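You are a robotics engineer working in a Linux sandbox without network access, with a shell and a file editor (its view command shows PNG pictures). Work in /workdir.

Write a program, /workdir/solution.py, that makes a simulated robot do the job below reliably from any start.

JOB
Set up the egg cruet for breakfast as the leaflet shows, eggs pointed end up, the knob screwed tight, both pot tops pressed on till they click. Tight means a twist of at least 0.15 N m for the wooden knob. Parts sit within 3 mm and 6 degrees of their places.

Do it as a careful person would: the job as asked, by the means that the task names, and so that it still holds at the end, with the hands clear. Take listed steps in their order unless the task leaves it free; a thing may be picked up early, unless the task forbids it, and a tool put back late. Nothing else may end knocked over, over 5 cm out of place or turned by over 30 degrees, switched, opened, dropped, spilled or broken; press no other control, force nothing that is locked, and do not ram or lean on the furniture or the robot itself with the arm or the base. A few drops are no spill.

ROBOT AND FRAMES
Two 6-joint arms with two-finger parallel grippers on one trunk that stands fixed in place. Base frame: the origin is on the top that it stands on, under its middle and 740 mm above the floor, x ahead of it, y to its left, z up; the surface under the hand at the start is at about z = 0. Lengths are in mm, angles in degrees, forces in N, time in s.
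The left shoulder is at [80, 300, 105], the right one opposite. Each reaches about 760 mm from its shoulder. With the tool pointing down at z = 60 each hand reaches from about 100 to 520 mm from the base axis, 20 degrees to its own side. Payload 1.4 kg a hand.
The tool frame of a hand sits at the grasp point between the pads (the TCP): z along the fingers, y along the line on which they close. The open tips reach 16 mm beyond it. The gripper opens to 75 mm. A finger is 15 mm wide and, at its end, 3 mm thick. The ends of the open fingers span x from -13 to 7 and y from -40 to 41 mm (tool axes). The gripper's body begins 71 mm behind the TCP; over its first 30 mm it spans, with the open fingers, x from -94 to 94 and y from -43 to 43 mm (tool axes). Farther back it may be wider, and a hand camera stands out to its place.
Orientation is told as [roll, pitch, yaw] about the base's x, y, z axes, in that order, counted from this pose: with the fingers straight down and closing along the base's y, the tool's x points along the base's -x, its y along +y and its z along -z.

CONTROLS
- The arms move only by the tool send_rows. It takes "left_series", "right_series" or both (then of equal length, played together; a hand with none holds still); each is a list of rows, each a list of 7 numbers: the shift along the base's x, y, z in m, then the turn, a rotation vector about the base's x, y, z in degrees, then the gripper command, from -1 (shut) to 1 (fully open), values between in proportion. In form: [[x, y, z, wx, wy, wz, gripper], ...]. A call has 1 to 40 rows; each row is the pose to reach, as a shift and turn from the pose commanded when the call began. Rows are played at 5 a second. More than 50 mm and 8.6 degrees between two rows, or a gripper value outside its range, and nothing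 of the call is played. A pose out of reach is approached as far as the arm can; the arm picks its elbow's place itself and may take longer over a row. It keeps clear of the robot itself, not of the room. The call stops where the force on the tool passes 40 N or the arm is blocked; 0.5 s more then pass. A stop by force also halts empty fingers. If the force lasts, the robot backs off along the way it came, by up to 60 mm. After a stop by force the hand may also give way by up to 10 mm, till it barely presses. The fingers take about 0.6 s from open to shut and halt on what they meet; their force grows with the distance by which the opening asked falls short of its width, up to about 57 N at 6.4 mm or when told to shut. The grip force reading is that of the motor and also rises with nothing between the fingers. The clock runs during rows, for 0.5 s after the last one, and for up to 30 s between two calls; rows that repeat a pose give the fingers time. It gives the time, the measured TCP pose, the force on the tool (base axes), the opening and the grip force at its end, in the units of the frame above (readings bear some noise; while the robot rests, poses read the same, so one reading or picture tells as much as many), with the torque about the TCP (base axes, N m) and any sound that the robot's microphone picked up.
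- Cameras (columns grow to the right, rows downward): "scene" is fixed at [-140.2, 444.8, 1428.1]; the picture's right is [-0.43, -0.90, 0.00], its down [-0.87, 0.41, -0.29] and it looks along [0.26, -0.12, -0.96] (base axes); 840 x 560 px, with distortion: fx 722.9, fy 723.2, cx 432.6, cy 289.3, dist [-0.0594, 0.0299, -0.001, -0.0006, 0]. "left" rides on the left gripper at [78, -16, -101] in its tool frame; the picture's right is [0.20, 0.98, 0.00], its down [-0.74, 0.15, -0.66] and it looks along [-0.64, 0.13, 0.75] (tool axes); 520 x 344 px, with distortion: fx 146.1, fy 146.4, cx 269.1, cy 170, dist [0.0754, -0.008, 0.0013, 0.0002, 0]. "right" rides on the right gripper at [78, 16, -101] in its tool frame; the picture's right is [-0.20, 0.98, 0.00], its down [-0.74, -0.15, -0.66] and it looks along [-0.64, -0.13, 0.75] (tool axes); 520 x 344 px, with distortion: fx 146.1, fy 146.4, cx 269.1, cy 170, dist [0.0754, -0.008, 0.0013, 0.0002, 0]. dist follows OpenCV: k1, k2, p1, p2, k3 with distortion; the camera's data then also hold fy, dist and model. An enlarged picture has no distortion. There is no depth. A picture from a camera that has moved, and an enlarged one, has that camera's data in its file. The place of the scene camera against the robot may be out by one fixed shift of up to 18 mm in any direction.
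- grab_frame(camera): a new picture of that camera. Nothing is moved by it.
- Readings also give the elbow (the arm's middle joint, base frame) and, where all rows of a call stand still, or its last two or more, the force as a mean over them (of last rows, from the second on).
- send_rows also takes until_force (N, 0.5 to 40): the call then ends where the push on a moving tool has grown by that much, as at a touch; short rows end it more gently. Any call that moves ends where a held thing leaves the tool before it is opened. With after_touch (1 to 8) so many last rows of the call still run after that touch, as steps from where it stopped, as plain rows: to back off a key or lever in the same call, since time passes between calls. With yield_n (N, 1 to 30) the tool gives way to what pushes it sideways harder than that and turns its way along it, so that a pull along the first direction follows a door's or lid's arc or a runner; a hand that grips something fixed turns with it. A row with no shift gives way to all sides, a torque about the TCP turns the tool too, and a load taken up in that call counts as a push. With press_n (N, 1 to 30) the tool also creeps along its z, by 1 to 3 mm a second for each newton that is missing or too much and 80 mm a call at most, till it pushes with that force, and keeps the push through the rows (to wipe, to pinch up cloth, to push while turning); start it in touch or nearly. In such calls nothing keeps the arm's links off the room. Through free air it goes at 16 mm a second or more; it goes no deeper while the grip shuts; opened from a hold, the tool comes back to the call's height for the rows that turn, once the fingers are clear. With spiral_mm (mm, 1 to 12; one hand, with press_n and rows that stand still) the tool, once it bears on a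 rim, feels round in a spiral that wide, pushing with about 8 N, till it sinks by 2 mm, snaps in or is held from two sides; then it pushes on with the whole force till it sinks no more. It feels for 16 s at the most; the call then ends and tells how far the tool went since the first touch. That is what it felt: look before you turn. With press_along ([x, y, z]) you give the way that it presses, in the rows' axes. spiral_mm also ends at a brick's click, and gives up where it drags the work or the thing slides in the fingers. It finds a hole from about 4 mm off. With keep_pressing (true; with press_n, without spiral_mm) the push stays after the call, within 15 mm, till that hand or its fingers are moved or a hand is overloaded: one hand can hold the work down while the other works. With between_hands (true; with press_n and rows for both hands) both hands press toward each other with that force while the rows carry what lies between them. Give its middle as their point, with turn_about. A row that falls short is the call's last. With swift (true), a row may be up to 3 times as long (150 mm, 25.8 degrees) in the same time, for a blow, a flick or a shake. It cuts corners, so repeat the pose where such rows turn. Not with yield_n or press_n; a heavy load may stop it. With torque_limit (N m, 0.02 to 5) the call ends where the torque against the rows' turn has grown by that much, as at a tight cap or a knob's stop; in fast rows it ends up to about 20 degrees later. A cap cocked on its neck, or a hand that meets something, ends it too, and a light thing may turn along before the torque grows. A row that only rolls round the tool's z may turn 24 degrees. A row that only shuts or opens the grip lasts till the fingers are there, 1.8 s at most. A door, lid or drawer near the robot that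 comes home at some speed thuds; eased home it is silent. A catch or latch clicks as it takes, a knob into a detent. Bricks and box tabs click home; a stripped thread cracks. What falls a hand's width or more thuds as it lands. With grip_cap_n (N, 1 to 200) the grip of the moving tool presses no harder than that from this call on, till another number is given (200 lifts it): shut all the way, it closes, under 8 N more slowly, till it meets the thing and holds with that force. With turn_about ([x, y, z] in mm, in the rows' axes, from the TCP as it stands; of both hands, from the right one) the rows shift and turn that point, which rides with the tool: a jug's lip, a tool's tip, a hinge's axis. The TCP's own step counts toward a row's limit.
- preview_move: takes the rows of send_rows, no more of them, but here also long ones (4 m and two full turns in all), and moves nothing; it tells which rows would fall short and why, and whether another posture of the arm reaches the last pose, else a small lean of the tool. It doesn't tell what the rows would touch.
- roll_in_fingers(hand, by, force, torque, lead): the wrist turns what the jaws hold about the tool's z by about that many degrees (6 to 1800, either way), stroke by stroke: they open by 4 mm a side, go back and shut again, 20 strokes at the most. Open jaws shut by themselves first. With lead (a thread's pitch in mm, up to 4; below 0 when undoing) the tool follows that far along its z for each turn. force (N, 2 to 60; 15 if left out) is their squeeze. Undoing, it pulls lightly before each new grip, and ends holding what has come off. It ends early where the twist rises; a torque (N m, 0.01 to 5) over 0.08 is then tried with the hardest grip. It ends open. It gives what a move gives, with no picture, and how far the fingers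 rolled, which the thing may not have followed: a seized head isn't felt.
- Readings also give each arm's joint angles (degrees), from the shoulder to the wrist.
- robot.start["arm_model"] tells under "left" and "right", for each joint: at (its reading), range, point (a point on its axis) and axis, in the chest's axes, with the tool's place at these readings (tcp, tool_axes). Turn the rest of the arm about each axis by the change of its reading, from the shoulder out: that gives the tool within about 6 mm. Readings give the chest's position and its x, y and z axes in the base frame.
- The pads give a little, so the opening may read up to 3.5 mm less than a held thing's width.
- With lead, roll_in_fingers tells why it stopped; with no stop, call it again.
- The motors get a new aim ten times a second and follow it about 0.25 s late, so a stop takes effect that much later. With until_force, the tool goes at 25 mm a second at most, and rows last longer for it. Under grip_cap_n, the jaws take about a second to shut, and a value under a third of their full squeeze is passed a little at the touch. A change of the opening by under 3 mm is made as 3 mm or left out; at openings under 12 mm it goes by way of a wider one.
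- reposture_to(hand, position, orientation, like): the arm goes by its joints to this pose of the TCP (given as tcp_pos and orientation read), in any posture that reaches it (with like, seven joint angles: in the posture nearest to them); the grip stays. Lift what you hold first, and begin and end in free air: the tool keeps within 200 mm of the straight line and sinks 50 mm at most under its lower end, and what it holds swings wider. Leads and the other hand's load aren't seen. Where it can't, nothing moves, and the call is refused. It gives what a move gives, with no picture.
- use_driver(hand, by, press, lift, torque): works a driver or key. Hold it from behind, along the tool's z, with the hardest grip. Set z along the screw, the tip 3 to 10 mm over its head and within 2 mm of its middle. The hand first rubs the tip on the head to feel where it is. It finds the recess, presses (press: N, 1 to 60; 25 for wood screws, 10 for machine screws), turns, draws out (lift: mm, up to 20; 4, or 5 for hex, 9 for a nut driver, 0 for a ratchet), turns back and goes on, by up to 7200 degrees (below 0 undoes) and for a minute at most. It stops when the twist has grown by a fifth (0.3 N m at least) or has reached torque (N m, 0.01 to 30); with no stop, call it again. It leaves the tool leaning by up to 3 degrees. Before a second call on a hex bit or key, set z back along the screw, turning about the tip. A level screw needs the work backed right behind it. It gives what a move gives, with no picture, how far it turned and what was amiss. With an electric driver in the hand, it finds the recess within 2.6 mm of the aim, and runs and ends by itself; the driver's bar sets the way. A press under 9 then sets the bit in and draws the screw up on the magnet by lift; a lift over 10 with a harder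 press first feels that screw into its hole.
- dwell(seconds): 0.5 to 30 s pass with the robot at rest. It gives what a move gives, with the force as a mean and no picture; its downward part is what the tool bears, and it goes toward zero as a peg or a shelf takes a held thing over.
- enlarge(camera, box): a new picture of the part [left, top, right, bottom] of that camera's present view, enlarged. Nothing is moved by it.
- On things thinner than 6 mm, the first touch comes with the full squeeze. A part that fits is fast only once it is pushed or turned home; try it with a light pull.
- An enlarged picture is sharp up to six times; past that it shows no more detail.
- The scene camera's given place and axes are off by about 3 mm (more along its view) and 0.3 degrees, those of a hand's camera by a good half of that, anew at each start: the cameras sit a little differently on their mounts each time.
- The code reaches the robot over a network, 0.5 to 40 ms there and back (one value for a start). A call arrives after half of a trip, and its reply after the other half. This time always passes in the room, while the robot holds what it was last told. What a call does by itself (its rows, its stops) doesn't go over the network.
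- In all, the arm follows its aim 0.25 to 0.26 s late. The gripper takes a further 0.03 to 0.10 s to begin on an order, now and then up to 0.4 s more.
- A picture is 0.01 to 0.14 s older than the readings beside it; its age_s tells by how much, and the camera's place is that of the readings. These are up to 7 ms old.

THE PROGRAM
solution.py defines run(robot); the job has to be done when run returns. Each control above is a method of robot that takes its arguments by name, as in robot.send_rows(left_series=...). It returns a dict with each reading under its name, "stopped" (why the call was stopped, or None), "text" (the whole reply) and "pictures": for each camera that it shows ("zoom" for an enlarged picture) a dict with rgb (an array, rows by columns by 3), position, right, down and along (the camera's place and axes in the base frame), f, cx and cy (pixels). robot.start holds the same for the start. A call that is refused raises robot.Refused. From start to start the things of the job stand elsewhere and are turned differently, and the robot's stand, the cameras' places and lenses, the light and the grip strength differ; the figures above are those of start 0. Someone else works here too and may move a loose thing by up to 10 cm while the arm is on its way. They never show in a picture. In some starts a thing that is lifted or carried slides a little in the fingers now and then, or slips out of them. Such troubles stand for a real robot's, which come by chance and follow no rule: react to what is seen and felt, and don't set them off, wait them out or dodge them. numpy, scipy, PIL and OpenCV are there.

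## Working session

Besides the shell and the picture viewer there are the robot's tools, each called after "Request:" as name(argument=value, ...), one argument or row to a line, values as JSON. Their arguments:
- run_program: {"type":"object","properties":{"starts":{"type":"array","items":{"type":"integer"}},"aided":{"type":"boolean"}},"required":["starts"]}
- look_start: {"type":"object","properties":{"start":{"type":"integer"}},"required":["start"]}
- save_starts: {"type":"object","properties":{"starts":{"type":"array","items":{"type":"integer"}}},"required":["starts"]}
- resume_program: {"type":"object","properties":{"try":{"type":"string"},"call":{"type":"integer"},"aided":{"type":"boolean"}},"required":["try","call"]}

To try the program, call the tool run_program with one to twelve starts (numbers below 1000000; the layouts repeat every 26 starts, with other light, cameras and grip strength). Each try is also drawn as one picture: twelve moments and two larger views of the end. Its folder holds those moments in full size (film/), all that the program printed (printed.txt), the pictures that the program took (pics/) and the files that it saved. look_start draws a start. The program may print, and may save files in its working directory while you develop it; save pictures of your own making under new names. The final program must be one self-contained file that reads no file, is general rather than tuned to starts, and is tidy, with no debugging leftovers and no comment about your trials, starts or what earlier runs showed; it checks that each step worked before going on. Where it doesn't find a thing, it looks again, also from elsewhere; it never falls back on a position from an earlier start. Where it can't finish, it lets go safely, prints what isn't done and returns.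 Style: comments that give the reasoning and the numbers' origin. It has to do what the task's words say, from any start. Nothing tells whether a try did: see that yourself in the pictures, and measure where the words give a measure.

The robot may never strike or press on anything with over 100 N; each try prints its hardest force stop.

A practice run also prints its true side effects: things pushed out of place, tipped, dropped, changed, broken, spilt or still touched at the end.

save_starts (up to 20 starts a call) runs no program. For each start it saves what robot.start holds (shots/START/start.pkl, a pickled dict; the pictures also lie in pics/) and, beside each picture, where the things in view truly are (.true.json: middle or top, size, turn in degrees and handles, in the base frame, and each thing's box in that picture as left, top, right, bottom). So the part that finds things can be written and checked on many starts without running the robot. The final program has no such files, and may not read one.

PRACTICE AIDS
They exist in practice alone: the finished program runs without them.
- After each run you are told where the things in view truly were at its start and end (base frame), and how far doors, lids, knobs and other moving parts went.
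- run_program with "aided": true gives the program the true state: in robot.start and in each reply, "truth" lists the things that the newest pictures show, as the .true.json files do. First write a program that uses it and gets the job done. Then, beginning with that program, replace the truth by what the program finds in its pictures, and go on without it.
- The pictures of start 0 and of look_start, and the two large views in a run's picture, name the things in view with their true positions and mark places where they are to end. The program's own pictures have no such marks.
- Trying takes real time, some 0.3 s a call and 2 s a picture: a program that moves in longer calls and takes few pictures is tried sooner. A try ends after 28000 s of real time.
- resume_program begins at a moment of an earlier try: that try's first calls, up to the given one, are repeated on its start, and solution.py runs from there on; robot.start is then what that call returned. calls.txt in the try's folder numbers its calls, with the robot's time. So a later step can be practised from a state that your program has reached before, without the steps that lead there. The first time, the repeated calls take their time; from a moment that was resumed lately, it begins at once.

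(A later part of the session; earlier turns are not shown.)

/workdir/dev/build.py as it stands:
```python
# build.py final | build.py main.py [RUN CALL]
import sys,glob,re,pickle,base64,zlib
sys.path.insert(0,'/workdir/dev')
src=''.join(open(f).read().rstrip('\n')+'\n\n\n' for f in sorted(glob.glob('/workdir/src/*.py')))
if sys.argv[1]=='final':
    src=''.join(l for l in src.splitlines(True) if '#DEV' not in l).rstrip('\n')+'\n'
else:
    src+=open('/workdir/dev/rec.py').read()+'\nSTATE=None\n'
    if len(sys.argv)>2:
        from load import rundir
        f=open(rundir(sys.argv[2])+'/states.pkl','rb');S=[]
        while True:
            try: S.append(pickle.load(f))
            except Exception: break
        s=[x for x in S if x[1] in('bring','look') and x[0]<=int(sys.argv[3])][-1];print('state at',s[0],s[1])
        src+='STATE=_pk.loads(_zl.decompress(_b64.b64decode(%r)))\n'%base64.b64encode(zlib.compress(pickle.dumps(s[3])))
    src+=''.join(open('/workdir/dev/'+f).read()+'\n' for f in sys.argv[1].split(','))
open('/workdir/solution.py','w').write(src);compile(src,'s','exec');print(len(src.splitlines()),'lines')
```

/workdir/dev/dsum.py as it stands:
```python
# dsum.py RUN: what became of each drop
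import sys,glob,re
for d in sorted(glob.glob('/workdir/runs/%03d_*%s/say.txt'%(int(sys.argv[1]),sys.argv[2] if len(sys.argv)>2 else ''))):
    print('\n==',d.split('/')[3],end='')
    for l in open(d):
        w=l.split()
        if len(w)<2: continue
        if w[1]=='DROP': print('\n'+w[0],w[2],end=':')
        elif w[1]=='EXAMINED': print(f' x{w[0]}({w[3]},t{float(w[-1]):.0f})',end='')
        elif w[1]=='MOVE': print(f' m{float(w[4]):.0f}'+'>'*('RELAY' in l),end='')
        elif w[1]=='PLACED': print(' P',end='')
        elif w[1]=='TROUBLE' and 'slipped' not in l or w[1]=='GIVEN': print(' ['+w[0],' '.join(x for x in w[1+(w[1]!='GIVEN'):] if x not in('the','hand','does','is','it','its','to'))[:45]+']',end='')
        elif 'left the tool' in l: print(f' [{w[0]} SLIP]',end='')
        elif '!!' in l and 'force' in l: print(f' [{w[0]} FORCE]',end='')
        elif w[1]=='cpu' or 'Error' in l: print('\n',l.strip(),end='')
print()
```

Request:
run_program(
  starts=[260,261],
  aided=true,
)

```text
start 260: the program crashed; ended at 4 s after 2 calls; force stops 0; side effects: none; picture: runs/042_start260/film.png
truly, at the start (base frame, mm): cruet base middle [337.0, 216.0, 63.0], turned -90.0 degrees; column middle [440.0, 412.0, 45.0], turned -89.0 degrees; teal egg cup middle [217.0, 580.0, 27.0], turned 98.0 degrees; boiled egg middle [342.0, 580.0, 32.0], turned -89.0 degrees; teal egg cup middle [143.0, 479.0, 23.0], turned 40.0 degrees; boiled egg middle [343.0, 495.0, 32.0], turned -89.0 degrees; teal egg cup middle [250.0, 408.0, 27.0], turned -89.0 degrees; boiled egg middle [437.0, 582.0, 32.0], turned -89.0 degrees; teal egg cup middle [345.0, 410.0, 27.0], turned -89.0 degrees; boiled egg middle [438.0, 497.0, 32.0], turned -89.0 degrees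; salt pot middle [350.0, -98.0, 31.0], turned -90.0 degrees; pepper pot middle [350.0, -164.0, 31.0], turned -90.0 degrees; spoon gallery middle [335.0, -5.0, 13.0], turned -78.0 degrees; egg spoon middle [440.0, 2.0, 61.0], turned -90.0 degrees; egg spoon middle [440.0, -48.0, 61.0], turned -90.0 degrees; egg spoon middle [440.0, -98.0, 61.0], turned -90.0 degrees
truly, at the end (base frame, mm): cruet base middle [337.0, 216.0, 63.0], turned -90.0 degrees; column middle [440.0, 412.0, 45.0], turned -89.0 degrees; teal egg cup middle [217.0, 580.0, 27.0], turned 98.0 degrees; boiled egg middle [342.0, 580.0, 32.0], turned -89.0 degrees; teal egg cup middle [143.0, 479.0, 23.0], turned 40.0 degrees; boiled egg middle [343.0, 495.0, 32.0], turned -89.0 degrees; teal egg cup middle [250.0, 408.0, 27.0], turned -89.0 degrees; boiled egg middle [437.0, 582.0, 32.0], turned -89.0 degrees; teal egg cup middle [345.0, 410.0, 27.0], turned -89.0 degrees; boiled egg middle [438.0, 497.0, 32.0], turned -89.0 degrees; salt pot middle [350.0, -98.0, 31.0], turned -90.0 degrees; pepper pot middle [350.0, -164.0, 31.0], turned -90.0 degrees; spoon gallery middle [335.0, -5.0, 13.0], turned -78.0 degrees; egg spoon middle [440.0, 2.0, 61.0], turned -90.0 degrees; egg spoon middle [440.0, -48.0, 61.0], turned -90.0 degrees; egg spoon middle [440.0, -98.0, 61.0], turned -90.0 degrees
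Traceback (most recent call last):
  File "solution.py", line 2277, in run
    job.assemble()
    ~~~~~~~~~~~~^^
  File "solution.py", line 2148, in assemble
    self.work(Lost("nothing has been found yet"))
    ~~~~~~~~~^^^^^^^^^^^^^^^^^^^^^^^^^^^^^^^^^^^^
  File "solution.py", line 2156, in work
    self.recover(trouble)
    ~~~~~~~~~~~~^^^^^^^^^
  File "solution.py", line 2270, in recover
    Job.recover(s,trouble)
    ~~~~~~~~~~~^^^^^^^^^^^
  File "solution.py", line 2139, in recover
    self.survey(arm)
    ~~~~~~~~~~~^^^^^
  File "solution.py", line 1732, in survey
    searched = self.scene_scans(thorough)
  File "solution.py", line 1652, in scene_scans
    self.travel(arm, parks[arm])
    ~~~~~~~~~~~^^^^^^^^^^^^^^^^^
  File "solution.py", line 1606, in travel
    self.follow(arm, way_to(self, arm, goal))
    ~~~~~~~~~~~^^^^^^^^^^^^^^^^^^^^^^^^^^^^^^
  File "solution.py", line 2253, in follow
    Job.follow(s,arm,corners)
    ~~~~~~~~~~^^^^^^^^^^^^^^^
  File "solution.py", line 1609, in follow
    say("travel", arm.hand, len(corners), corners[-1].round())  #DEV
    ~~~^^^^^^^^^^^^^^^^^^^^^^^^^^^^^^^^^^^^^^^^^^^^^^^^^^^^^^^
  File "solution.py", line 2199, in say
    print(_REC[0]._n-1 if _REC else 0,*[round(float(x),2) if isinstance(x,(float,np.floating)) else x for x in a],file=_say,flush=True)
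    ~~~~~^^^^^^^^^^^^^^^^^^^^^^^^^^^^^^^^^^^^^^^^^^^^^^^^^^^^^^^^^^^^^^^^^^^^^^^^^^^^^^^^^^^^^^^^^^^^^^^^^^^^^^^^^^^^^^^^^^^^^^^^^^^^^^
TypeError: run.<locals>.<lambda>() got an unexpected keyword argument 'file'

During handling of the above exception, another exception occurred:

Traceback (most recent call last):
  File "solution.py", line 2279, in run
    except Exception: say(traceback.format_exc())
                      ~~~^^^^^^^^^^^^^^^^^^^^^^^^
  File "solution.py", line 2199, in say
    print(_REC[0]._n-1 if _REC else 0,*[round(float(x),2) if isinstance(x,(float,np.floating)) else x for x in a],file=_say,flush=True)
    ~~~~~^^^^^^^^^^^^^^^^^^^^^^^^^^^^^^^^^^^^^^^^^^^^^^^^^^^^^^^^^^^^^^^^^^^^^^^^^^^^^^^^^^^^^^^^^^^^^^^^^^^^^^^^^^^^^^^^^^^^^^^^^^^^^^
TypeError: run.<locals>.<lambda>() got an unexpected keyword argument 'file'

start 261: the program crashed; ended at 5 s after 2 calls; force stops 0; side effects: none; picture: runs/042_start261/film.png
truly, at the start (base frame, mm): cruet base middle [368.0, 221.0, 63.0], turned -93.0 degrees; column middle [430.0, 422.0, 45.0], turned -90.0 degrees; teal egg cup middle [122.0, 578.0, 23.0], turned 81.0 degrees; boiled egg middle [335.0, 592.0, 32.0], turned -90.0 degrees; teal egg cup middle [131.0, 501.0, 23.0], turned 70.0 degrees; boiled egg middle [335.0, 507.0, 32.0], turned -90.0 degrees; teal egg cup middle [240.0, 422.0, 27.0], turned -90.0 degrees; boiled egg middle [430.0, 592.0, 32.0], turned -90.0 degrees; teal egg cup middle [335.0, 422.0, 27.0], turned -90.0 degrees; boiled egg middle [430.0, 507.0, 32.0], turned -90.0 degrees; salt pot middle [350.0, -98.0, 31.0], turned -90.0 degrees; pepper pot middle [350.0, -164.0, 31.0], turned -90.0 degrees; spoon gallery middle [335.0, -5.0, 13.0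], turned -78.0 degrees; egg spoon middle [440.0, 2.0, 61.0], turned -90.0 degrees; egg spoon middle [440.0, -48.0, 61.0], turned -90.0 degrees; egg spoon middle [440.0, -98.0, 61.0], turned -90.0 degrees
truly, at the end (base frame, mm): cruet base middle [368.0, 221.0, 63.0], turned -93.0 degrees; column middle [430.0, 422.0, 45.0], turned -90.0 degrees; teal egg cup middle [122.0, 578.0, 23.0], turned 81.0 degrees; boiled egg middle [335.0, 592.0, 32.0], turned -90.0 degrees; teal egg cup middle [131.0, 501.0, 23.0], turned 70.0 degrees; boiled egg middle [335.0, 507.0, 32.0], turned -90.0 degrees; teal egg cup middle [240.0, 422.0, 27.0], turned -90.0 degrees; boiled egg middle [430.0, 592.0, 32.0], turned -90.0 degrees; teal egg cup middle [335.0, 422.0, 27.0], turned -90.0 degrees; boiled egg middle [430.0, 507.0, 32.0], turned -90.0 degrees; salt pot middle [350.0, -98.0, 31.0], turned -90.0 degrees; pepper pot middle [350.0, -164.0, 31.0], turned -90.0 degrees; spoon gallery middle [335.0, -5.0, 13.0], turned -78.0 degrees; egg spoon middle [440.0, 2.0, 61.0], turned -90.0 degrees; egg spoon middle [440.0, -48.0, 61.0], turned -90.0 degrees; egg spoon middle [440.0, -98.0, 61.0], turned -90.0 degrees
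Traceback (most recent call last):
  File "solution.py", line 2277, in run
    job.assemble()
    ~~~~~~~~~~~~^^
  File "solution.py", line 2148, in assemble
    self.work(Lost("nothing has been found yet"))
    ~~~~~~~~~^^^^^^^^^^^^^^^^^^^^^^^^^^^^^^^^^^^^
  File "solution.py", line 2156, in work
    self.recover(trouble)
    ~~~~~~~~~~~~^^^^^^^^^
  File "solution.py", line 2270, in recover
    Job.recover(s,trouble)
    ~~~~~~~~~~~^^^^^^^^^^^
  File "solution.py", line 2139, in recover
    self.survey(arm)
    ~~~~~~~~~~~^^^^^
  File "solution.py", line 1732, in survey
    searched = self.scene_scans(thorough)
  File "solution.py", line 1652, in scene_scans
    self.travel(arm, parks[arm])
    ~~~~~~~~~~~^^^^^^^^^^^^^^^^^
  File "solution.py", line 1606, in travel
    self.follow(arm, way_to(self, arm, goal))
    ~~~~~~~~~~~^^^^^^^^^^^^^^^^^^^^^^^^^^^^^^
  File "solution.py", line 2253, in follow
    Job.follow(s,arm,corners)
    ~~~~~~~~~~^^^^^^^^^^^^^^^
  File "solution.py", line 1609, in follow
    say("travel", arm.hand, len(corners), corners[-1].round())  #DEV
    ~~~^^^^^^^^^^^^^^^^^^^^^^^^^^^^^^^^^^^^^^^^^^^^^^^^^^^^^^^
  File "solution.py", line 2199, in say
    print(_REC[0]._n-1 if _REC else 0,*[round(float(x),2) if isinstance(x,(float,np.floating)) else x for x in a],file=_say,flush=True)
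    ~~~~~^^^^^^^^^^^^^^^^^^^^^^^^^^^^^^^^^^^^^^^^^^^^^^^^^^^^^^^^^^^^^^^^^^^^^^^^^^^^^^^^^^^^^^^^^^^^^^^^^^^^^^^^^^^^^^^^^^^^^^^^^^^^^^
TypeError: run.<locals>.<lambda>() got an unexpected keyword argument 'file'

During handling of the above exception, another exception occurred:

Traceback (most recent call last):
  File "solution.py", line 2279, in run
    except Exception: say(traceback.format_exc())
                      ~~~^^^^^^^^^^^^^^^^^^^^^^^^
  File "solution.py", line 2199, in say
    print(_REC[0]._n-1 if _REC else 0,*[round(float(x),2) if isinstance(x,(float,np.floating)) else x for x in a],file=_say,flush=True)
    ~~~~~^^^^^^^^^^^^^^^^^^^^^^^^^^^^^^^^^^^^^^^^^^^^^^^^^^^^^^^^^^^^^^^^^^^^^^^^^^^^^^^^^^^^^^^^^^^^^^^^^^^^^^^^^^^^^^^^^^^^^^^^^^^^^^
TypeError: run.<locals>.<lambda>() got an unexpected keyword argument 'file'
```

```bash
cd /workdir; sed -i "s/;print=lambda \*a:0/;_p=print;print=lambda *a,**k:k and _p(*a,**k)/" dev/m_drop.py; grep -n "_p=print" dev/m_drop.py | cut -c1-160; python dev/build.py m_drop.py
```

```text
31:    job.dropped,job.bad,job.tight,job.kinds=[],0,True,list(GRIPS);_p=print;print=lambda *a,**k:k and _p(*a,**k)
2282 lines
```

Request:
run_program(
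  starts=[260,261],
  aided=true,
)

```text
start 260: the program crashed; ended at 4138 s after 2799 calls; force stops 0; side effects: none; picture: runs/043_start260/film.png
truly, at the start (base frame, mm): cruet base middle [337.0, 216.0, 63.0], turned -90.0 degrees; column middle [440.0, 412.0, 45.0], turned -89.0 degrees; teal egg cup middle [217.0, 580.0, 27.0], turned 98.0 degrees; boiled egg middle [342.0, 580.0, 32.0], turned -89.0 degrees; teal egg cup middle [143.0, 479.0, 23.0], turned 40.0 degrees; boiled egg middle [343.0, 495.0, 32.0], turned -89.0 degrees; teal egg cup middle [250.0, 408.0, 27.0], turned -89.0 degrees; boiled egg middle [437.0, 582.0, 32.0], turned -89.0 degrees; teal egg cup middle [345.0, 410.0, 27.0], turned -89.0 degrees; boiled egg middle [438.0, 497.0, 32.0], turned -89.0 degrees; salt pot middle [350.0, -98.0, 31.0], turned -90.0 degrees; pepper pot middle [350.0, -164.0, 31.0], turned -90.0 degrees; spoon gallery middle [335.0, -5.0, 13.0], turned -78.0 degrees; egg spoon middle [440.0, 2.0, 61.0], turned -90.0 degrees; egg spoon middle [440.0, -48.0, 61.0], turned -90.0 degrees; egg spoon middle [440.0, -98.0, 61.0], turned -90.0 degrees
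truly, at the end (base frame, mm): cruet base middle [337.0, 216.0, 63.0], turned -90.0 degrees; column middle [337.0, 216.0, 55.0], turned -119.0 degrees; teal egg cup middle [289.0, 264.0, 37.0], turned 7.0 degrees; boiled egg middle [385.0, 264.0, 67.0], turned -168.0 degrees; teal egg cup middle [385.0, 264.0, 37.0], turned 95.0 degrees; boiled egg middle [385.0, 167.0, 67.0], turned -178.0 degrees; teal egg cup middle [385.0, 168.0, 37.0], turned -139.0 degrees; boiled egg middle [288.0, 265.0, 67.0], turned -149.0 degrees; teal egg cup middle [289.0, 168.0, 37.0], turned -90.0 degrees; boiled egg middle [288.0, 168.0, 67.0], turned -133.0 degrees; salt pot middle [337.0, 314.0, 41.0], turned -48.0 degrees; pepper pot middle [337.0, 118.0, 41.0], turned -100.0 degrees; spoon gallery middle [337.0, 216.0, 105.0], turned 0.0 degrees; egg spoon middle [372.0, 215.0, 83.0], turned 91.0 degrees; egg spoon middle [509.0, -102.0, 13.0], turned -165.0 degrees; egg spoon middle [337.0, 179.0, 83.0], turned 0.0 degrees
Traceback (most recent call last):
  File "solution.py", line 2281, in run
    raise SystemError('practice build')
SystemError: practice build

start 261: the program crashed; ended at 1774 s after 1317 calls; force stops 0; side effects: none; picture: runs/043_start261/film.png
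truly, at the start (base frame, mm): cruet base middle [368.0, 221.0, 63.0], turned -93.0 degrees; column middle [430.0, 422.0, 45.0], turned -90.0 degrees; teal egg cup middle [122.0, 578.0, 23.0], turned 81.0 degrees; boiled egg middle [335.0, 592.0, 32.0], turned -90.0 degrees; teal egg cup middle [131.0, 501.0, 23.0], turned 70.0 degrees; boiled egg middle [335.0, 507.0, 32.0], turned -90.0 degrees; teal egg cup middle [240.0, 422.0, 27.0], turned -90.0 degrees; boiled egg middle [430.0, 592.0, 32.0], turned -90.0 degrees; teal egg cup middle [335.0, 422.0, 27.0], turned -90.0 degrees; boiled egg middle [430.0, 507.0, 32.0], turned -90.0 degrees; salt pot middle [350.0, -98.0, 31.0], turned -90.0 degrees; pepper pot middle [350.0, -164.0, 31.0], turned -90.0 degrees; spoon gallery middle [335.0, -5.0, 13.0], turned -78.0 degrees; egg spoon middle [440.0, 2.0, 61.0], turned -90.0 degrees; egg spoon middle [440.0, -48.0, 61.0], turned -90.0 degrees; egg spoon middle [440.0, -98.0, 61.0], turned -90.0 degrees
truly, at the end (base frame, mm): cruet base middle [368.0, 221.0, 63.0], turned -93.0 degrees; column middle [368.0, 221.0, 55.0], turned -163.0 degrees; teal egg cup middle [419.0, 266.0, 37.0], turned -160.0 degrees; boiled egg middle [335.0, 592.0, 32.0], turned -90.0 degrees; teal egg cup middle [414.0, 170.0, 37.0], turned -6.0 degrees; boiled egg middle [335.0, 507.0, 32.0], turned -90.0 degrees; teal egg cup middle [323.0, 271.0, 37.0], turned 171.0 degrees; boiled egg middle [430.0, 592.0, 32.0], turned -90.0 degrees; teal egg cup middle [319.0, 175.0, 37.0], turned -86.0 degrees; boiled egg middle [430.0, 507.0, 32.0], turned -90.0 degrees; salt pot middle [373.0, 318.0, 41.0], turned -69.0 degrees; pepper pot middle [364.0, 123.0, 41.0], turned 44.0 degrees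; spoon gallery middle [335.0, -4.0, 13.0], turned -78.0 degrees; egg spoon middle [440.0, 2.0, 61.0], turned -90.0 degrees; egg spoon middle [440.0, -48.0, 61.0], turned -90.0 degrees; egg spoon middle [440.0, -98.0, 61.0], turned -90.0 degrees
Traceback (most recent call last):
  File "solution.py", line 2281, in run
    raise SystemError('practice build')
SystemError: practice build
```

```bash
cd /workdir; python dev/dsum.py 43
```

```text
== 043_start260 m0
102 column: x123(0.51,t89) m19> P m6 P m0
215 cup: x236(0.73,t0) m0 P m0
287 cup: x309(0.74,t0) m0 P m0
360 cup: x380(0.74,t1) m0 P m0
434 cup: x452(0.61,t78) m4 P m0
510 salt: x531(0.59,t0) m1 P m1
594 pepper: x632(0.63,t91) m13> P m5 P m1
726 silver: x752(0.62,t1) m1 P m1
808 gold: x832(0.88,t0) m1 P m4
893 egg: x912(0.8,t77) m4
929 egg: x949(0.82,t78) m4 P m4
1008 egg: x1028(0.81,t77) x1038(0.82,t91) m4
1060 egg: x1079(0.81,t77) x1089(0.81,t91) x1099(0.82,t7) m4 P m16> P m8 [1201 right not come mark] x1212(0.83,t91) m14 [1247 right not come mark] x1258(0.83,t91) m16> P m8 P m17> P m8 P m0
1436 gallery: x1460(0.59,t5) m0 P m4
1512 knob: x1536(0.7,t90) m4 P m23>
1591 spoon: x1623(0.61,t89) m23>
1643 spoon: x1674(0.66,t89) x1687(0.38,t87) m23>
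1709 spoon: x1761(0.62,t89) x1774(0.54,t89) x1787(0.44,t91) m17 [1892 spoon has slid in fingers] [1912 spoon had be put down] x1937(0.63,t90) x1950(0.61,t89) x1962(0.55,t91) m17 [2093 spoon not go in] x2104(0.54,t89) x2113(0.38,t92) m30> P m19> P m8 P m27> [2272 spoon not where was] x2305(0.25,t141) [2305 what was taken for spoon something else] [2305 GIVEN UP spoon [ 266.85 -416.45 9.72] 141.49] m30> P m26> P m25> P m16 P m34>
2527 spoon: x2562(0.57,t89) m42> [2691 spoon not go in] m45> P m34> P m12 P
 2799 cpu 1223.62 501 MB
== 043_start261 m0
76 column: x95(0.5,t89) m18> [155 column not go in] m17> P m6 P m0
241 cup: x262(0.74,t1) m0
278 cup: x297(0.73,t1) x307(0.69,t78) m0 P m0
360 cup: x381(0.73,t1) x392(0.7,t78) m0 P m0
446 cup: x468(0.69,t78) x478(0.73,t0) m0 P m4 P m0
577 salt: x599(0.6,t0) m1 P m1
660 pepper: x682(0.71,t89) m12 P m1
745 silver: x783(0.8,t179) m34> [848 silver not go in] m38> [890 silver not go in] m43> [935 silver not go in] m48> [980 silver not go in] m53> [1025 silver not go in] m58> [1073 silver not go in] m63> [1118 silver not go in] m68> [1166 silver not go in] m73> [1214 silver not go in] m78> [1259 silver not go in] m83> [1304 silver not go in]
 1317 cpu 492.02 394 MB
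```

```bash
cd /workdir && wc -l src/*.py && ls dev dev/old && cat dev/build.py
```

```text
   157 src/a_kin.py
   255 src/b_shapes.py
   226 src/c_vision.py
   187 src/d_arm.py
   113 src/e_scene.py
   440 src/f_bench.py
   211 src/g_plan.py
   149 src/h_scout.py
   441 src/i_job.py
  2179 total
dev:
G.json
ba.pkl
ba_load.py
basic.py
bowl.py
build.py
cal_8_16.pkl
cal_8_42.pkl
cal_8_68.pkl
cmd.py
drops.pkl
drops0.txt
drops1.txt
drops2.txt
dsum.py
e1.py
e10.py
e11.py
e2.py
e3.py
e4.py
e5.py
e6.py
e7.py
e8.py
e9.py
ed.py
ex.py
fpic.py
geo.py
lag.py
lag2.py
lag3.py
lib.py
load.py
m_drop.py
m_full.py
m_prev.py
m_survey.py
mc.sh
mont.py
moved.py
old
pic.py
planview.py
rec.py
replay.py
sh.py
slid.py
stats.py
t1.py
t10.py
t11.py
t12.py
t13.py
t14.py
t15.py
t16.py
t17.py
t18.py
t19.py
t2.py
t20.py
t21.py
t22.py
t23.py
t24.py
t25.py
t26.py
t27.py
t28.py
t29.py
t3.py
t30.py
t31.py
t32.py
t33.py
t34.py
t35.py
t36.py
t37.py
t38.py
t4.py
t40.py
t41.py
t42.py
t43.py
t44.py
t45.py
t5.py
t50.py
t51.py
t52.py
t53.py
t54.py
t55.py
t56.py
t6.py
t7.py
t8.py
t9.py
tip.py
v
view.py
w16.py

dev/old:
a_kin.py
b_vision.py
solution_run32.py
solution_run36.py
solution_run40.py
src_ctx3
src_run22
src_run23
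src_run25
src_run26
src_run32
src_run36
src_run40
# build.py final | build.py main.py [RUN CALL]
import sys,glob,re,pickle,base64,zlib
sys.path.insert(0,'/workdir/dev')
src=''.join(open(f).read().rstrip('\n')+'\n\n\n' for f in sorted(glob.glob('/workdir/src/*.py')))
if sys.argv[1]=='final':
    src=''.join(l for l in src.splitlines(True) if '#DEV' not in l).rstrip('\n')+'\n'
else:
    src+=open('/workdir/dev/rec.py').read()+'\nSTATE=None\n'
    if len(sys.argv)>2:
        from load import rundir
        f=open(rundir(sys.argv[2])+'/states.pkl','rb');S=[]
        while True:
            try: S.append(pickle.load(f))
            except Exception: break
        s=[x for x in S if x[1] in('bring','look') and x[0]<=int(sys.argv[3])][-1];print('state at',s[0],s[1])
        src+='STATE=_pk.loads(_zl.decompress(_b64.b64decode(%r)))\n'%base64.b64encode(zlib.compress(pickle.dumps(s[3])))
    src+=''.join(open('/workdir/dev/'+f).read()+'\n' for f in sys.argv[1].split(','))
open('/workdir/solution.py','w').write(src);compile(src,'s','exec');print(len(src.splitlines()),'lines')
```

```bash
cd /workdir && cat src/i_job.py
```

```text
# ---------------------------------------------------------------- the job

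class Job(Scout):
    """The steps of the leaflet, and what to do when one goes wrong."""

    @property
    def mishaps(self):
        """What another try may put right. The last three come from fitting shapes to a picture that shows next to nothing."""
        return Trouble, self.robot.Refused, ValueError, IndexError, cv2.error

    def open_steps(self):
        """What is left to do, in the leaflet's order: the name, the parts not yet in place and their empty seats."""
        for name, seats in self.steps():
            empty = [s for s in seats if all(t.seat != s for t in self.all(name))]
            if empty or (name == "knob" and not self.tight):
                yield name, [t for t in self.all(name) if t.seat not in seats], empty

    def free_spots(self, relief, radius):
        """A dozen places, far apart, with room around them. The table surely reaches between the trays and the arms."""
        known = [t.world(grid(*extent(t.kind).T)) for t in self.all("tray") + self.all("base")]
        outline = Hull(np.vstack(known + [grid((60, 130), (-300, 300), (0, 10))]))
        cells = self.floor(TABLE[(outline.distance(TABLE + 5 * Z) < 0) & (TABLE[:, 0] > 130)])
        cells = cells[(relief.gap(cells, round(radius)) > -1.5) & (cells[:, 2] < PLATE)]
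        spots = sorted(cells, key=lambda c: norm(c - (230, 0, 0)))[:1]
        while 0 < len(spots) < min(14, len(cells)):
            spots.append(cells[np.argmax(cKDTree(spots).query(cells)[0])])
        return spots

    def relays(self, thing, relief):
        """Where a part may wait while the hand takes a new grip or the other hand takes over."""
        kind = thing.kind
        yaws = {"egg": (), "spoon": (), "gallery": (0.0, 45.0)}.get(kind, (0.0,))
        poses = [frame(spot) @ turn(Z, yaw) for yaw in yaws for spot in self.free_spots(relief, size_of(kind)[0] / 2 + 16)]
        if tilt_of(thing.pose) > 30 and kind != "gallery":
            # The wrist can't stand a part up from every side, so it may first have to be laid another way round.
            lying = max((resting(kind, tilt) for tilt in LYING[kind] if tilt < 180), key=lambda pose: pose[2, :3] @ thing.R[2])
            poses += [frame(spot) @ turn(Z, 45.0 * k) @ lying
                      for spot in self.free_spots(relief, size_of(kind)[2] / 2 + 22)[:6] for k in range(8)]
        return [Seat(self.table, pose) for pose in poses] + self.racks(thing)

    def steer(self, arm, target, detail, within):
        """Looks and corrects till the held part, or else the tool, is at target().

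        Each correction lands only within half a millimetre or so; after several, a little more must do.
        """
        for attempt in range(8):
            self.look(arm, detail())
            self.check(arm)
            offset = arm.in_hand if arm.held else np.eye(4)
            miss = change(target(), arm.tool @ offset)
            say("  steer", miss)  #DEV
            if max(norm(miss[:2]), abs(miss[2]) / 2, norm(miss[3:]) / 2) < within + 0.2 * attempt:
                return
            arm.settle(target() @ inv(offset))
        raise Trouble(f"the {arm.hand} hand does not come to its mark")

    def check(self, arm):
        if arm.held and arm.width < 1.0:
            raise Slipped(f"the {arm.held.name} has slipped out")
        if arm.held and arm.held.count > 30 and arm.held.score < 0.3:
            raise Trouble(f"the {arm.held.name} has slid in the fingers")
        if self.missing:
            raise Lost(f"the {self.missing[0].name} is not where it was")

    def pick(self, move):
        arm, thing, grip, kind = move.arm, move.thing, move.grip, move.thing.kind

        def detail():
            return carry(arm.tool @ arm.in_hand if arm.held else thing.pose, thing.skin(4.0))

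        arm.jaws = move.jaws
        self.travel(arm, arm.joints(shift(Z, rise_for(kind)) @ thing.pose @ grip))
        for loose in [thing.root] + [thing] * bool(thing.doubt.any()):
            loose.doubt = np.maximum(loose.doubt, resting_doubt(loose, 1.5, True))
        self.steer(arm, lambda: shift(Z, rise_for(kind)) @ thing.pose @ grip, detail, 3.5)
        arm.settle(shift(Z, 0.5) @ thing.pose @ grip)
        self.steer(arm, lambda: shift(Z, 0.5) @ thing.pose @ grip, detail, 0.8 if kind == "egg" else 1.0)
        say("  thing", thing.name, thing.score, thing.count, thing.p)  #DEV
        if kind == "spoon" and tilt_of(thing.pose) > 70:
            arm.rise(-6.0)  # till the fingertips touch what it lies on
        arm.set_jaws(0.0, grip_cap_n=GRIPS[kind].squeeze)
        say("  shut", arm.width, arm.reply[arm.hand + "_gripper_force"], change(thing.pose @ grip, arm.tool), arm.force)  #DEV
        if arm.width < 1.0:
            self.lose(thing)
        if not max(width_at(kind, grip) - 7, 1.0) <= arm.width < width_at(kind, grip) + 3:
            raise Trouble(f"the fingers did not close on the {thing.name}")
        seat, thing.seat, thing.fallen = self.perch(thing), None, False
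        arm.held, arm.in_hand, arm.album = thing, inv(arm.tool) @ thing.pose, []
        heights = np.linspace(0, seat.depth + HOVER + 2, int(seat.depth / 7) + 4)[1:]
        arm.play(arm.joints(drawn_out(arm, seat, best_slant(arm, kind, seat, thing.pose @ grip)[0], heights) @ arm.tool))
        if kind == "spoon":
            # Loosely held it could follow its hole; now its long handle must not lever it round.
            arm.set_jaws(0.0, grip_cap_n=45)
        self.look(arm, detail())
        self.check(arm)
        say("  lifted", arm.width, "tilt", tilt_of(thing.pose), arm.force)  #DEV

    def place(self, move):
        arm, thing, seat, kind = move.arm, move.thing, move.seat, move.thing.kind
        spin = yaw_of(move.grip_there @ arm.in_hand)
        spin = spin if kind in ROUND else 90.0 * round(spin / 90.0)
        points, slant = thing.skin(4.0), best_slant(arm, kind, seat, seat.pose @ turn(Z, spin) @ inv(arm.in_hand))[0]
        # Pressed onto a slot's near rim a spoon slides in, on the far rim it slides off. So it is aimed a millimetre
        # toward the camera, and after a miss to either side of that.
        near = move.grip_there[0, 0]
        aims = list(1.15 * near + np.copysign(0.9, near) * np.array([0, 1, -1, 0, 2])) if kind == "spoon" else [0.0] * 3

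        def goal(height=0.0):
            return drawn_out(arm, seat, slant, height) @ seat.pose @ shift(X, aims[0]) @ turn(Z, spin)

        def hover(height):
            if tilt_of(move.grip_there @ arm.in_hand) > 8:
                raise Trouble(f"the {thing.name} has turned in the fingers")
            return goal(seat.depth + height)

        def detail():
            return np.r_[carry(arm.tool @ arm.in_hand, points), carry(goal(max(seat.depth - 20, -5)), points[points[:, 2] < 12])]

        corners = way_to(self, arm, arm.joints(hover(HOVER) @ inv(arm.in_hand)))
        if len(corners) > 2 and norm(change(*arm.tool_at(corners[-2:]))[:2]) < 120:
            # A look before going down among the other parts: they may have been moved meanwhile.
            self.follow(arm, corners[:-1])
            self.look(arm, carry(arm.tool @ arm.in_hand, points))
            self.check(arm)
            corners = way_to(self, arm, arm.joints(hover(HOVER) @ inv(arm.in_hand)))
        self.follow(arm, corners)
        # An egg is let go just over its seat, so that the fingertips stay off the rim; the others stop on a catch or thread.
        short = {"egg": 3.0, "top": 1.5, "knob": 6.0}.get(kind, 0.0) * (seat is move.goal)
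        while aims:
            self.steer(arm, lambda: hover(HOVER), detail, 7.0)
            arm.settle(hover(4.5) @ inv(arm.in_hand))
            self.steer(arm, lambda: hover(4.0), detail, 0.7 if seat.depth else 1.5)
            self.robot.state(self, "bring", "hovering")  #DEV
            arm.heard = ""
            if self.sink(arm, lambda height: goal(short + height), seat.depth - short, 5.0 if kind == "egg" else 2.0):
                break
            self.look(arm, detail())
            if thing.p[2] < goal(short + 2.0)[2, 3] and norm(change(goal(), thing.pose)[:2]) < 6:
                break
            heights = np.linspace(thing.p[2] - goal()[2, 3], seat.depth + HOVER + 2, int(seat.depth / 10) + 4)
            arm.play(arm.joints(goal(heights[1:]) @ inv(goal(heights[0])) @ arm.tool))
            arm.album = []
            del aims[0]
        else:
            raise Trouble(f"the {thing.name} does not go in")
        if seat is move.goal and kind == "top":
            self.snap(arm)
        if seat is move.goal and kind == "knob":
            self.twist(arm, 100.0, 8.0)
        spin = yaw_of(inv(seat.pose) @ arm.tool @ arm.in_hand) if kind == "spoon" else spin * (kind not in ROUND)
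        arm.set_jaws(arm.width + 13.0)
        thing.pose = shift(Z, short if kind == "knob" else 0.0) @ seat.pose @ turn(Z, spin)
        arm.held, thing.seat = None, seat if seat.depth else None
        arm.rise(rise_for(kind), 8.0)
        self.inspect(arm, thing)

    def sink(self, arm, way, depth, enough=2.0):
        """Lowers the held part along way(height), pressing with a few newtons at most. Says if it got low `enough`."""
        def height():
            return (arm.tool @ arm.in_hand - way(0.0))[2, 3]

        def on_course():
            return norm(change(way(height()), arm.tool @ arm.in_hand)[:2]) < 7.0 or not depth

        def command(lag):
            """Joint friction alone makes the hand lag by up to 4 mm. More is resistance, and is met with a straight push."""
            push = height() - aimed - 3.0 if lag > 5.0 else 0.0
            return arm.joints(way(aimed + push) @ inv(arm.in_hand)) + arm.pressing(push / arm.give())

        # A spoon is not shaken: its tip would stay put and its bowl turn in the fingers.
        aimed, sent, patience, shaken = height(), arm.q, 3.0 + 3.0 * arm.give(), not depth or arm.held.kind == "spoon"
        while height() > 0.7 and on_course():
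            lag = height() - aimed
            if lag < patience:
                step = min(height() + 1.5, 7.0 if height() > depth - 6 else 4.0 if lag > 4 else 18.0)
                aimed -= step
                before, sent = sent, command(lag)
                arm.nudge(sent - before, int(step / 4) + 3)
            elif shaken or height() < enough:
                break
            else:
                # Caught on a rim: small widening circles let it find the opening.
                angles = np.arange(1, 19) * np.pi / 3
                circles = np.c_[np.cos(angles), np.sin(angles), 0 * angles] * (1.0 + angles[:, None] / 7)
                arm.play(arm.joints(frame(np.r_[circles, np.zeros((1, 3))]) @ arm.tool))
                shaken = True
                say("  SHAKEN")  #DEV
            say("  sink", aimed, height(), arm.force, change(way(height()), arm.tool @ arm.in_hand))  #DEV
        reached = height() < enough and on_course()
        if height() - aimed > 4.0:
            aimed = height() - 3.0
            arm.nudge(command(0.0) - sent, 4)
        if not reached:  #DEV
            say("  MISSED", height())  #DEV
        return reached

    def snap(self, arm):
        """Presses a top harder and harder till it clicks; a catch takes up to 25 N, and the robot stops at 40."""
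        arm.set_jaws(0.0, grip_cap_n=50)
        load = 0.0
        while load < 36 and not arm.clicked:
            arm.bear(4.0)
            load += 4.0
            say("  press", load, arm.tool[:3, 3], arm.force)  #DEV
        if load and not arm.reply["stopped"]:
            arm.bear(-load)

    def inspect(self, arm, thing):
        """Measures how a part that was just let go sits. If it is askew, it counts as loose again."""
        expected = inv(thing.root.pose) @ thing.pose if thing.seat else thing.pose
        thing.doubt = np.array([1.5, 1.5, 1.5, 2, 2, 0 if thing.kind in SPINLESS else 3])
        pictures, screens = self.look(arm, thing.world(thing.skin(4.0)))
        self.check(arm)
        if thing.score < 0.45:
            thing.doubt = np.array([4, 4, 4, 6, 6, 0 if thing.kind in SPINLESS else 8.0])
            hunt(pictures, thing, screens + self.things)
        expected = thing.root.pose @ expected if thing.seat else expected
        off, slant = middle_of(thing.kind, thing.pose) - middle_of(thing.kind, expected), tilt_of(thing.pose)
        say("  PLACED", thing.name, thing.score, thing.count, off, slant, yaw_of(inv(expected) @ thing.pose))  #DEV
        thing.doubt = resting_doubt(thing, 1.0)
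        # A spoon hangs straight by itself once it is in its slot, and its distance from the camera is hard to tell.
        askew = norm(off) > (5.0 if thing.kind == "spoon" else 3.0) or slant > 6.0
        # From above, a lean looks much like a shift; so the pictures must also fit a well seated part less.
        double = Thing(thing.kind, expected, (0.6, 0.6, 0.4, 0, 0, 0))
        askew = askew and fit(pictures, [double], [s for s in screens + self.things if s is not thing], [double]) < thing.score - 0.05
        say("  double", double.score)  #DEV
        # What has clicked on or is on its thread can't be lifted off again without the whole cruet.
        fast = thing.kind == "knob" or thing.kind == "top" and arm.clicked
        if thing.seat and thing.count > 30 and not fast and (askew or thing.kind == "top" and off[2] > 0.5):
            thing.seat = Seat(thing.seat.host, inv(thing.seat.host.pose) @ thing.pose, thing.seat.depth)
            raise Trouble(f"the {thing.name} does not sit right")
        # A seat holds a part to half a millimetre, which is better than the pictures tell; but for the gallery's.
        snug = bool(thing.seat) and thing.kind != "gallery"
        thing.pose, thing.doubt = frame(off * (1, 1, 0) * (not snug)) @ expected, thing.doubt * (not snug or thing.kind == "spoon")

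    def twist(self, arm, most, stride):
        """Turns the gripped knob clockwise about the rod, as far as the arm can. Returns the angle and whether it stalled.

        The torque reading wanders by 0.1 N m while the knob runs free, so twice the 0.15 N m asked for is the limit.
        """
        start, axis, angles = arm.tool, frame(self.one("base").p), stride * np.arange(1, min(int(most / stride), 20) + 1)
        q = arm.joints(shift(Z, -angles / 360) @ axis @ turn(Z, -angles) @ inv(axis) @ start)
        free = arm.play(q[np.cumprod(arm.slack(q) > 2) > 0], torque_limit=0.32)
        return -change(start, arm.tool)[5], not free

    def tighten(self):
        """Screws the knob down stroke by stroke. Its height, 1 mm less for each turn, shows whether it follows."""
        knob, base = self.one("knob"), self.one("base")

        def hold(arm, lean, headings):
            x, y, _ = base.p - arm.foot[:3, 3]
            return frame(np.r_[base.p[:2], knob.p[2]]) @ grip_pose("knob", np.degrees(np.arctan2(y, x)) + headings, lean)

        def half_stroke(arm, lean):
            able = (posture_costs(arm, arm.joints(hold(arm, lean, np.outer((1, -1), range(4, 81, 4))))) < 1.4).all(0)
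            above = arm.joints(shift(Z, rise_for("knob")) @ hold(arm, lean, 0.0))
            return 4.0 * np.cumprod(able).sum() * np.isfinite(posture_costs(arm, above))

        def swing(heading):
            now = wrap(yaw_of(arm.tool) - yaw_of(hold(arm, lean, 0.0)))
            arm.play(arm.joints(hold(arm, lean, np.linspace(now, heading, int(abs(heading - now) / 8) + 2)[1:])))

        def detail():
            return knob.world(knob.skin(4.0))

        arm, lean = max(itertools.product(self.arms, range(0, 50, 5)), key=lambda c: half_stroke(*c) - 0.1 * c[1])
        half = half_stroke(arm, lean)
        self.robot.state(self, "bring", "tighten")  #DEV
        say("TIGHTEN", arm.hand, lean, half)  #DEV
        self.busy = (arm, hold(arm, lean, 0.0))
        self.park(self.other(arm))
        arm.jaws = 42.0
        self.travel(arm, arm.joints(shift(Z, rise_for("knob")) @ hold(arm, lean, 0.0)))
        self.steer(arm, lambda: shift(Z, rise_for("knob")) @ hold(arm, lean, 0.0), detail, 3.5)
        arm.settle(hold(arm, lean, 0.0))
        record, turned, stalled = [], 0.0, False
        while not self.tight:
            swing(half)
            knob.doubt = np.array([0, 0, 1.5, 0, 0, 0])
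            self.steer(arm, lambda: hold(arm, lean, half), detail, 1.8)
            home = knob.p[2] < KNOB_HOME + 2.5
            record.append((turned, knob.p[2]))
            earlier = [height for angle, height in record if angle < turned - 500]
            stuck = len(record) > 70 or (earlier and earlier[-1] - knob.p[2] < 0.5)
            # At 40 N the pads slip at about 0.5 N m: far more than is asked for, too little to strip the thread.
            arm.set_jaws(0.0, grip_cap_n=40)
            if arm.width < 18 or stuck and not home:
                self.lose(knob)
                raise Hopeless("the knob does not go down its thread")
            arm.bear(2.0)
            proof = stalled and home
            angle, stalled = self.twist(arm, *((45.0, 3.0) if proof else (2 * half, 8.0)))
            say("  stroke", knob.p[2], knob.score, turned, angle, stalled, arm.torque, yaw_of(base.pose))  #DEV
            turned += angle
            self.tight = bool((proof and stalled) or stuck)
            arm.set_jaws(42.0)
        swing(0.0)
        arm.rise(rise_for("knob"), 8.0)

    def vetted(self, move):
        """Near its feet and mast the robot keeps more room than `own_room` knows of; grips that it would refuse are struck out."""
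        for _ in range(12):
            arm = move.arm
            if np.isinf(move.cost):
                break
            self.park(self.other(arm))
            tools = [move.seat.pose @ move.grip_there] + [move.thing.pose @ move.grip] * (not arm.held)
            barred = [(arm.hand, tool) for tool in tools if arm.barred(tool, move.jaws)]
            if not barred:
                break
            say("BARRED", arm.hand, move.cost, barred[0][1][:3, 3])  #DEV
            self.shunned += barred
            move = plan(self, move.thing, move.goal)
        return move

    def bring(self, things, seats):
        """Fills one of the seats: the hardest first, while there is most room, with the part that suits it best."""
        things = [t for t in things if any(arm.held is t for arm in self.arms)] or things
        for arm in self.arms:
            if arm.held and arm.held not in things:
                self.put_down(arm)
        moves = [min((plan(self, thing, seat) for thing in things), key=lambda m: m.cost) for seat in seats]
        move = max(moves, key=lambda m: m.cost if np.isfinite(m.cost) else -1)
        for _ in range(6):
            move = self.vetted(move)
            self.robot.state(self, "bring", move.thing.name)  #DEV
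            say("MOVE", move.thing.name, move.arm.hand, move.cost, move.thing.p.round(), "to", move.seat.pose[:3, 3].round(), "lean", round(np.degrees(np.arctan2(-move.grip[2,0],-move.grip[2,2]))), "yaw", round(yaw_of(move.grip)), "" if move.seat is move.goal else "RELAY")  #DEV
            if np.isinf(move.cost):
                for arm in self.arms:
                    if arm.held:
                        self.put_down(arm)
                # Perhaps it does not lie as it seemed to.
                self.lose(move.thing)
                raise Hopeless(f"no hand can bring the {move.thing.name} to its place")
            if not move.arm.held:
                self.busy = (move.arm, move.thing.pose @ move.grip)
                self.pick(move)
            self.busy = (move.arm, move.seat.pose @ move.grip_there)
            self.place(move)
            if move.seat == move.goal:
                return
            move = plan(self, move.thing, move.goal)
        raise Trouble(f"the {move.thing.name} gets no nearer to its place")

    def put_down(self, arm):
        """Lowers whatever is in the hand onto a free spot till it touches, however it is held, and lets go."""
        thing, self.busy = arm.held, (arm, arm.tool)
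        spots = self.free_spots(Relief([t for t in self.things if t is not thing] + [self.stand]), 45)
        x, y, z = min(spots, key=lambda s: abs(norm(s - arm.foot[:3, 3]) - 280), default=(170, 0, 0))
        heading = np.degrees(np.arctan2(y - arm.foot[1, 3], x - arm.foot[0, 3]))
        self.travel(arm, arm.joints(frame((x, y, z + size_of(thing.kind).max() + 25)) @ aim(heading, 10.0)))
        arm.in_hand, low = np.eye(4), frame((x, y, z + 19)) @ aim(heading, 10.0)
        self.sink(arm, lambda height: shift(Z, height) @ low, 0.0)
        self.let_go(arm)
        raise Lost(f"the {thing.name} had to be put down")

    def let_go(self, arm):
        width = arm.width
        if arm.held:
            arm.held.pose, width = arm.tool @ arm.in_hand, max(width, width_at(arm.held.kind, inv(arm.in_hand)))
            arm.held.fallen = True
            self.lose(arm.held)
        arm.held = None
        if arm.jaws == 0:
            arm.set_jaws(width + 13.0)
        self.withdraw(arm)

    def withdraw(self, arm):
        """Straight up out of whatever the hand is in, as far as it easily goes."""
        heights = np.arange(0.0, max(190 - arm.tool[2, 3], 1), 10)
        able = np.cumprod(arm.slack(arm.joints(shift(Z, heights) @ arm.tool)) > 1).sum()
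        if able > 1:
            arm.rise(heights[able - 1])

    def recover(self, trouble):
        """Gets the hand clear, remembers not to try just the same again, and finds what has gone astray."""
        (arm, tool), self.busy = self.busy, (None, None)
        if arm and not isinstance(trouble, Slipped):
            self.shunned.append((arm.hand, tool))
        arm = next((a for a in self.arms if a.held), arm)
        if arm:
            if arm.held and not isinstance(trouble, Slipped):
                self.withdraw(arm)
                if arm.held.count > 30 and arm.held.score < 0.3:
                    self.put_down(arm)
            else:
                self.let_go(arm)
        if self.missing or isinstance(trouble, Lost):
            self.survey(arm)
        for thing in self.things:
            if thing.fallen:
                self.examine(thing)

    def assemble(self):
        for arm in self.arms:
            # The hands start lower than the tallest things, so they first rise where they are.
            arm.play(rows_along([arm.q, posture(arm.q[0], norm(chain(arm.q)[-1][:2, 3]), 200.0)]))
        self.work(Lost("nothing has been found yet"))

    def work(self, trouble):
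        """Does step after step, and gives up only when the setbacks far outnumber the successes."""
        setbacks = 0
        while setbacks < 12:
            try:
                if trouble:
                    self.recover(trouble)
                trouble = None
                name, things, seats = next(self.open_steps(), (None, None, None))
                if not name:
                    return
                if not seats:
                    self.tighten()
                elif things:
                    self.bring(things, seats)
                else:
                    self.put_off = []
                    raise Hopeless("found no " + ", ".join(t.name for t in self.missing))
                setbacks = max(setbacks - 2, 0)
            except self.mishaps as error:
                say("TROUBLE", error, "" if isinstance(error, Trouble) else __import__("traceback").format_exc())  #DEV
                print("Setback:", error)
                trouble, setbacks = error, setbacks + (4 if isinstance(error, Hopeless) else 1)

    def finish(self):
        """Leaves both hands empty and clear, and says what is not done."""
        for arm in sorted(self.arms, key=lambda a: a.tool[2, 3]):
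            for action in [self.put_down] * bool(arm.held and arm.width >= 1.0) + [self.let_go, self.park]:
                try:
                    action(arm)
                except self.mishaps as error:
                    print("Setback:", error)
        undone = [f"{len(seats)} x {name}" if seats else "tightening the knob" for name, _, seats in self.open_steps()]
        print("Not done: " + ", ".join(undone) if undone else "The cruet is set up.")


def run(robot):
    job = Job(robot)
    try:
        job.assemble()
    finally:
        job.finish()
```

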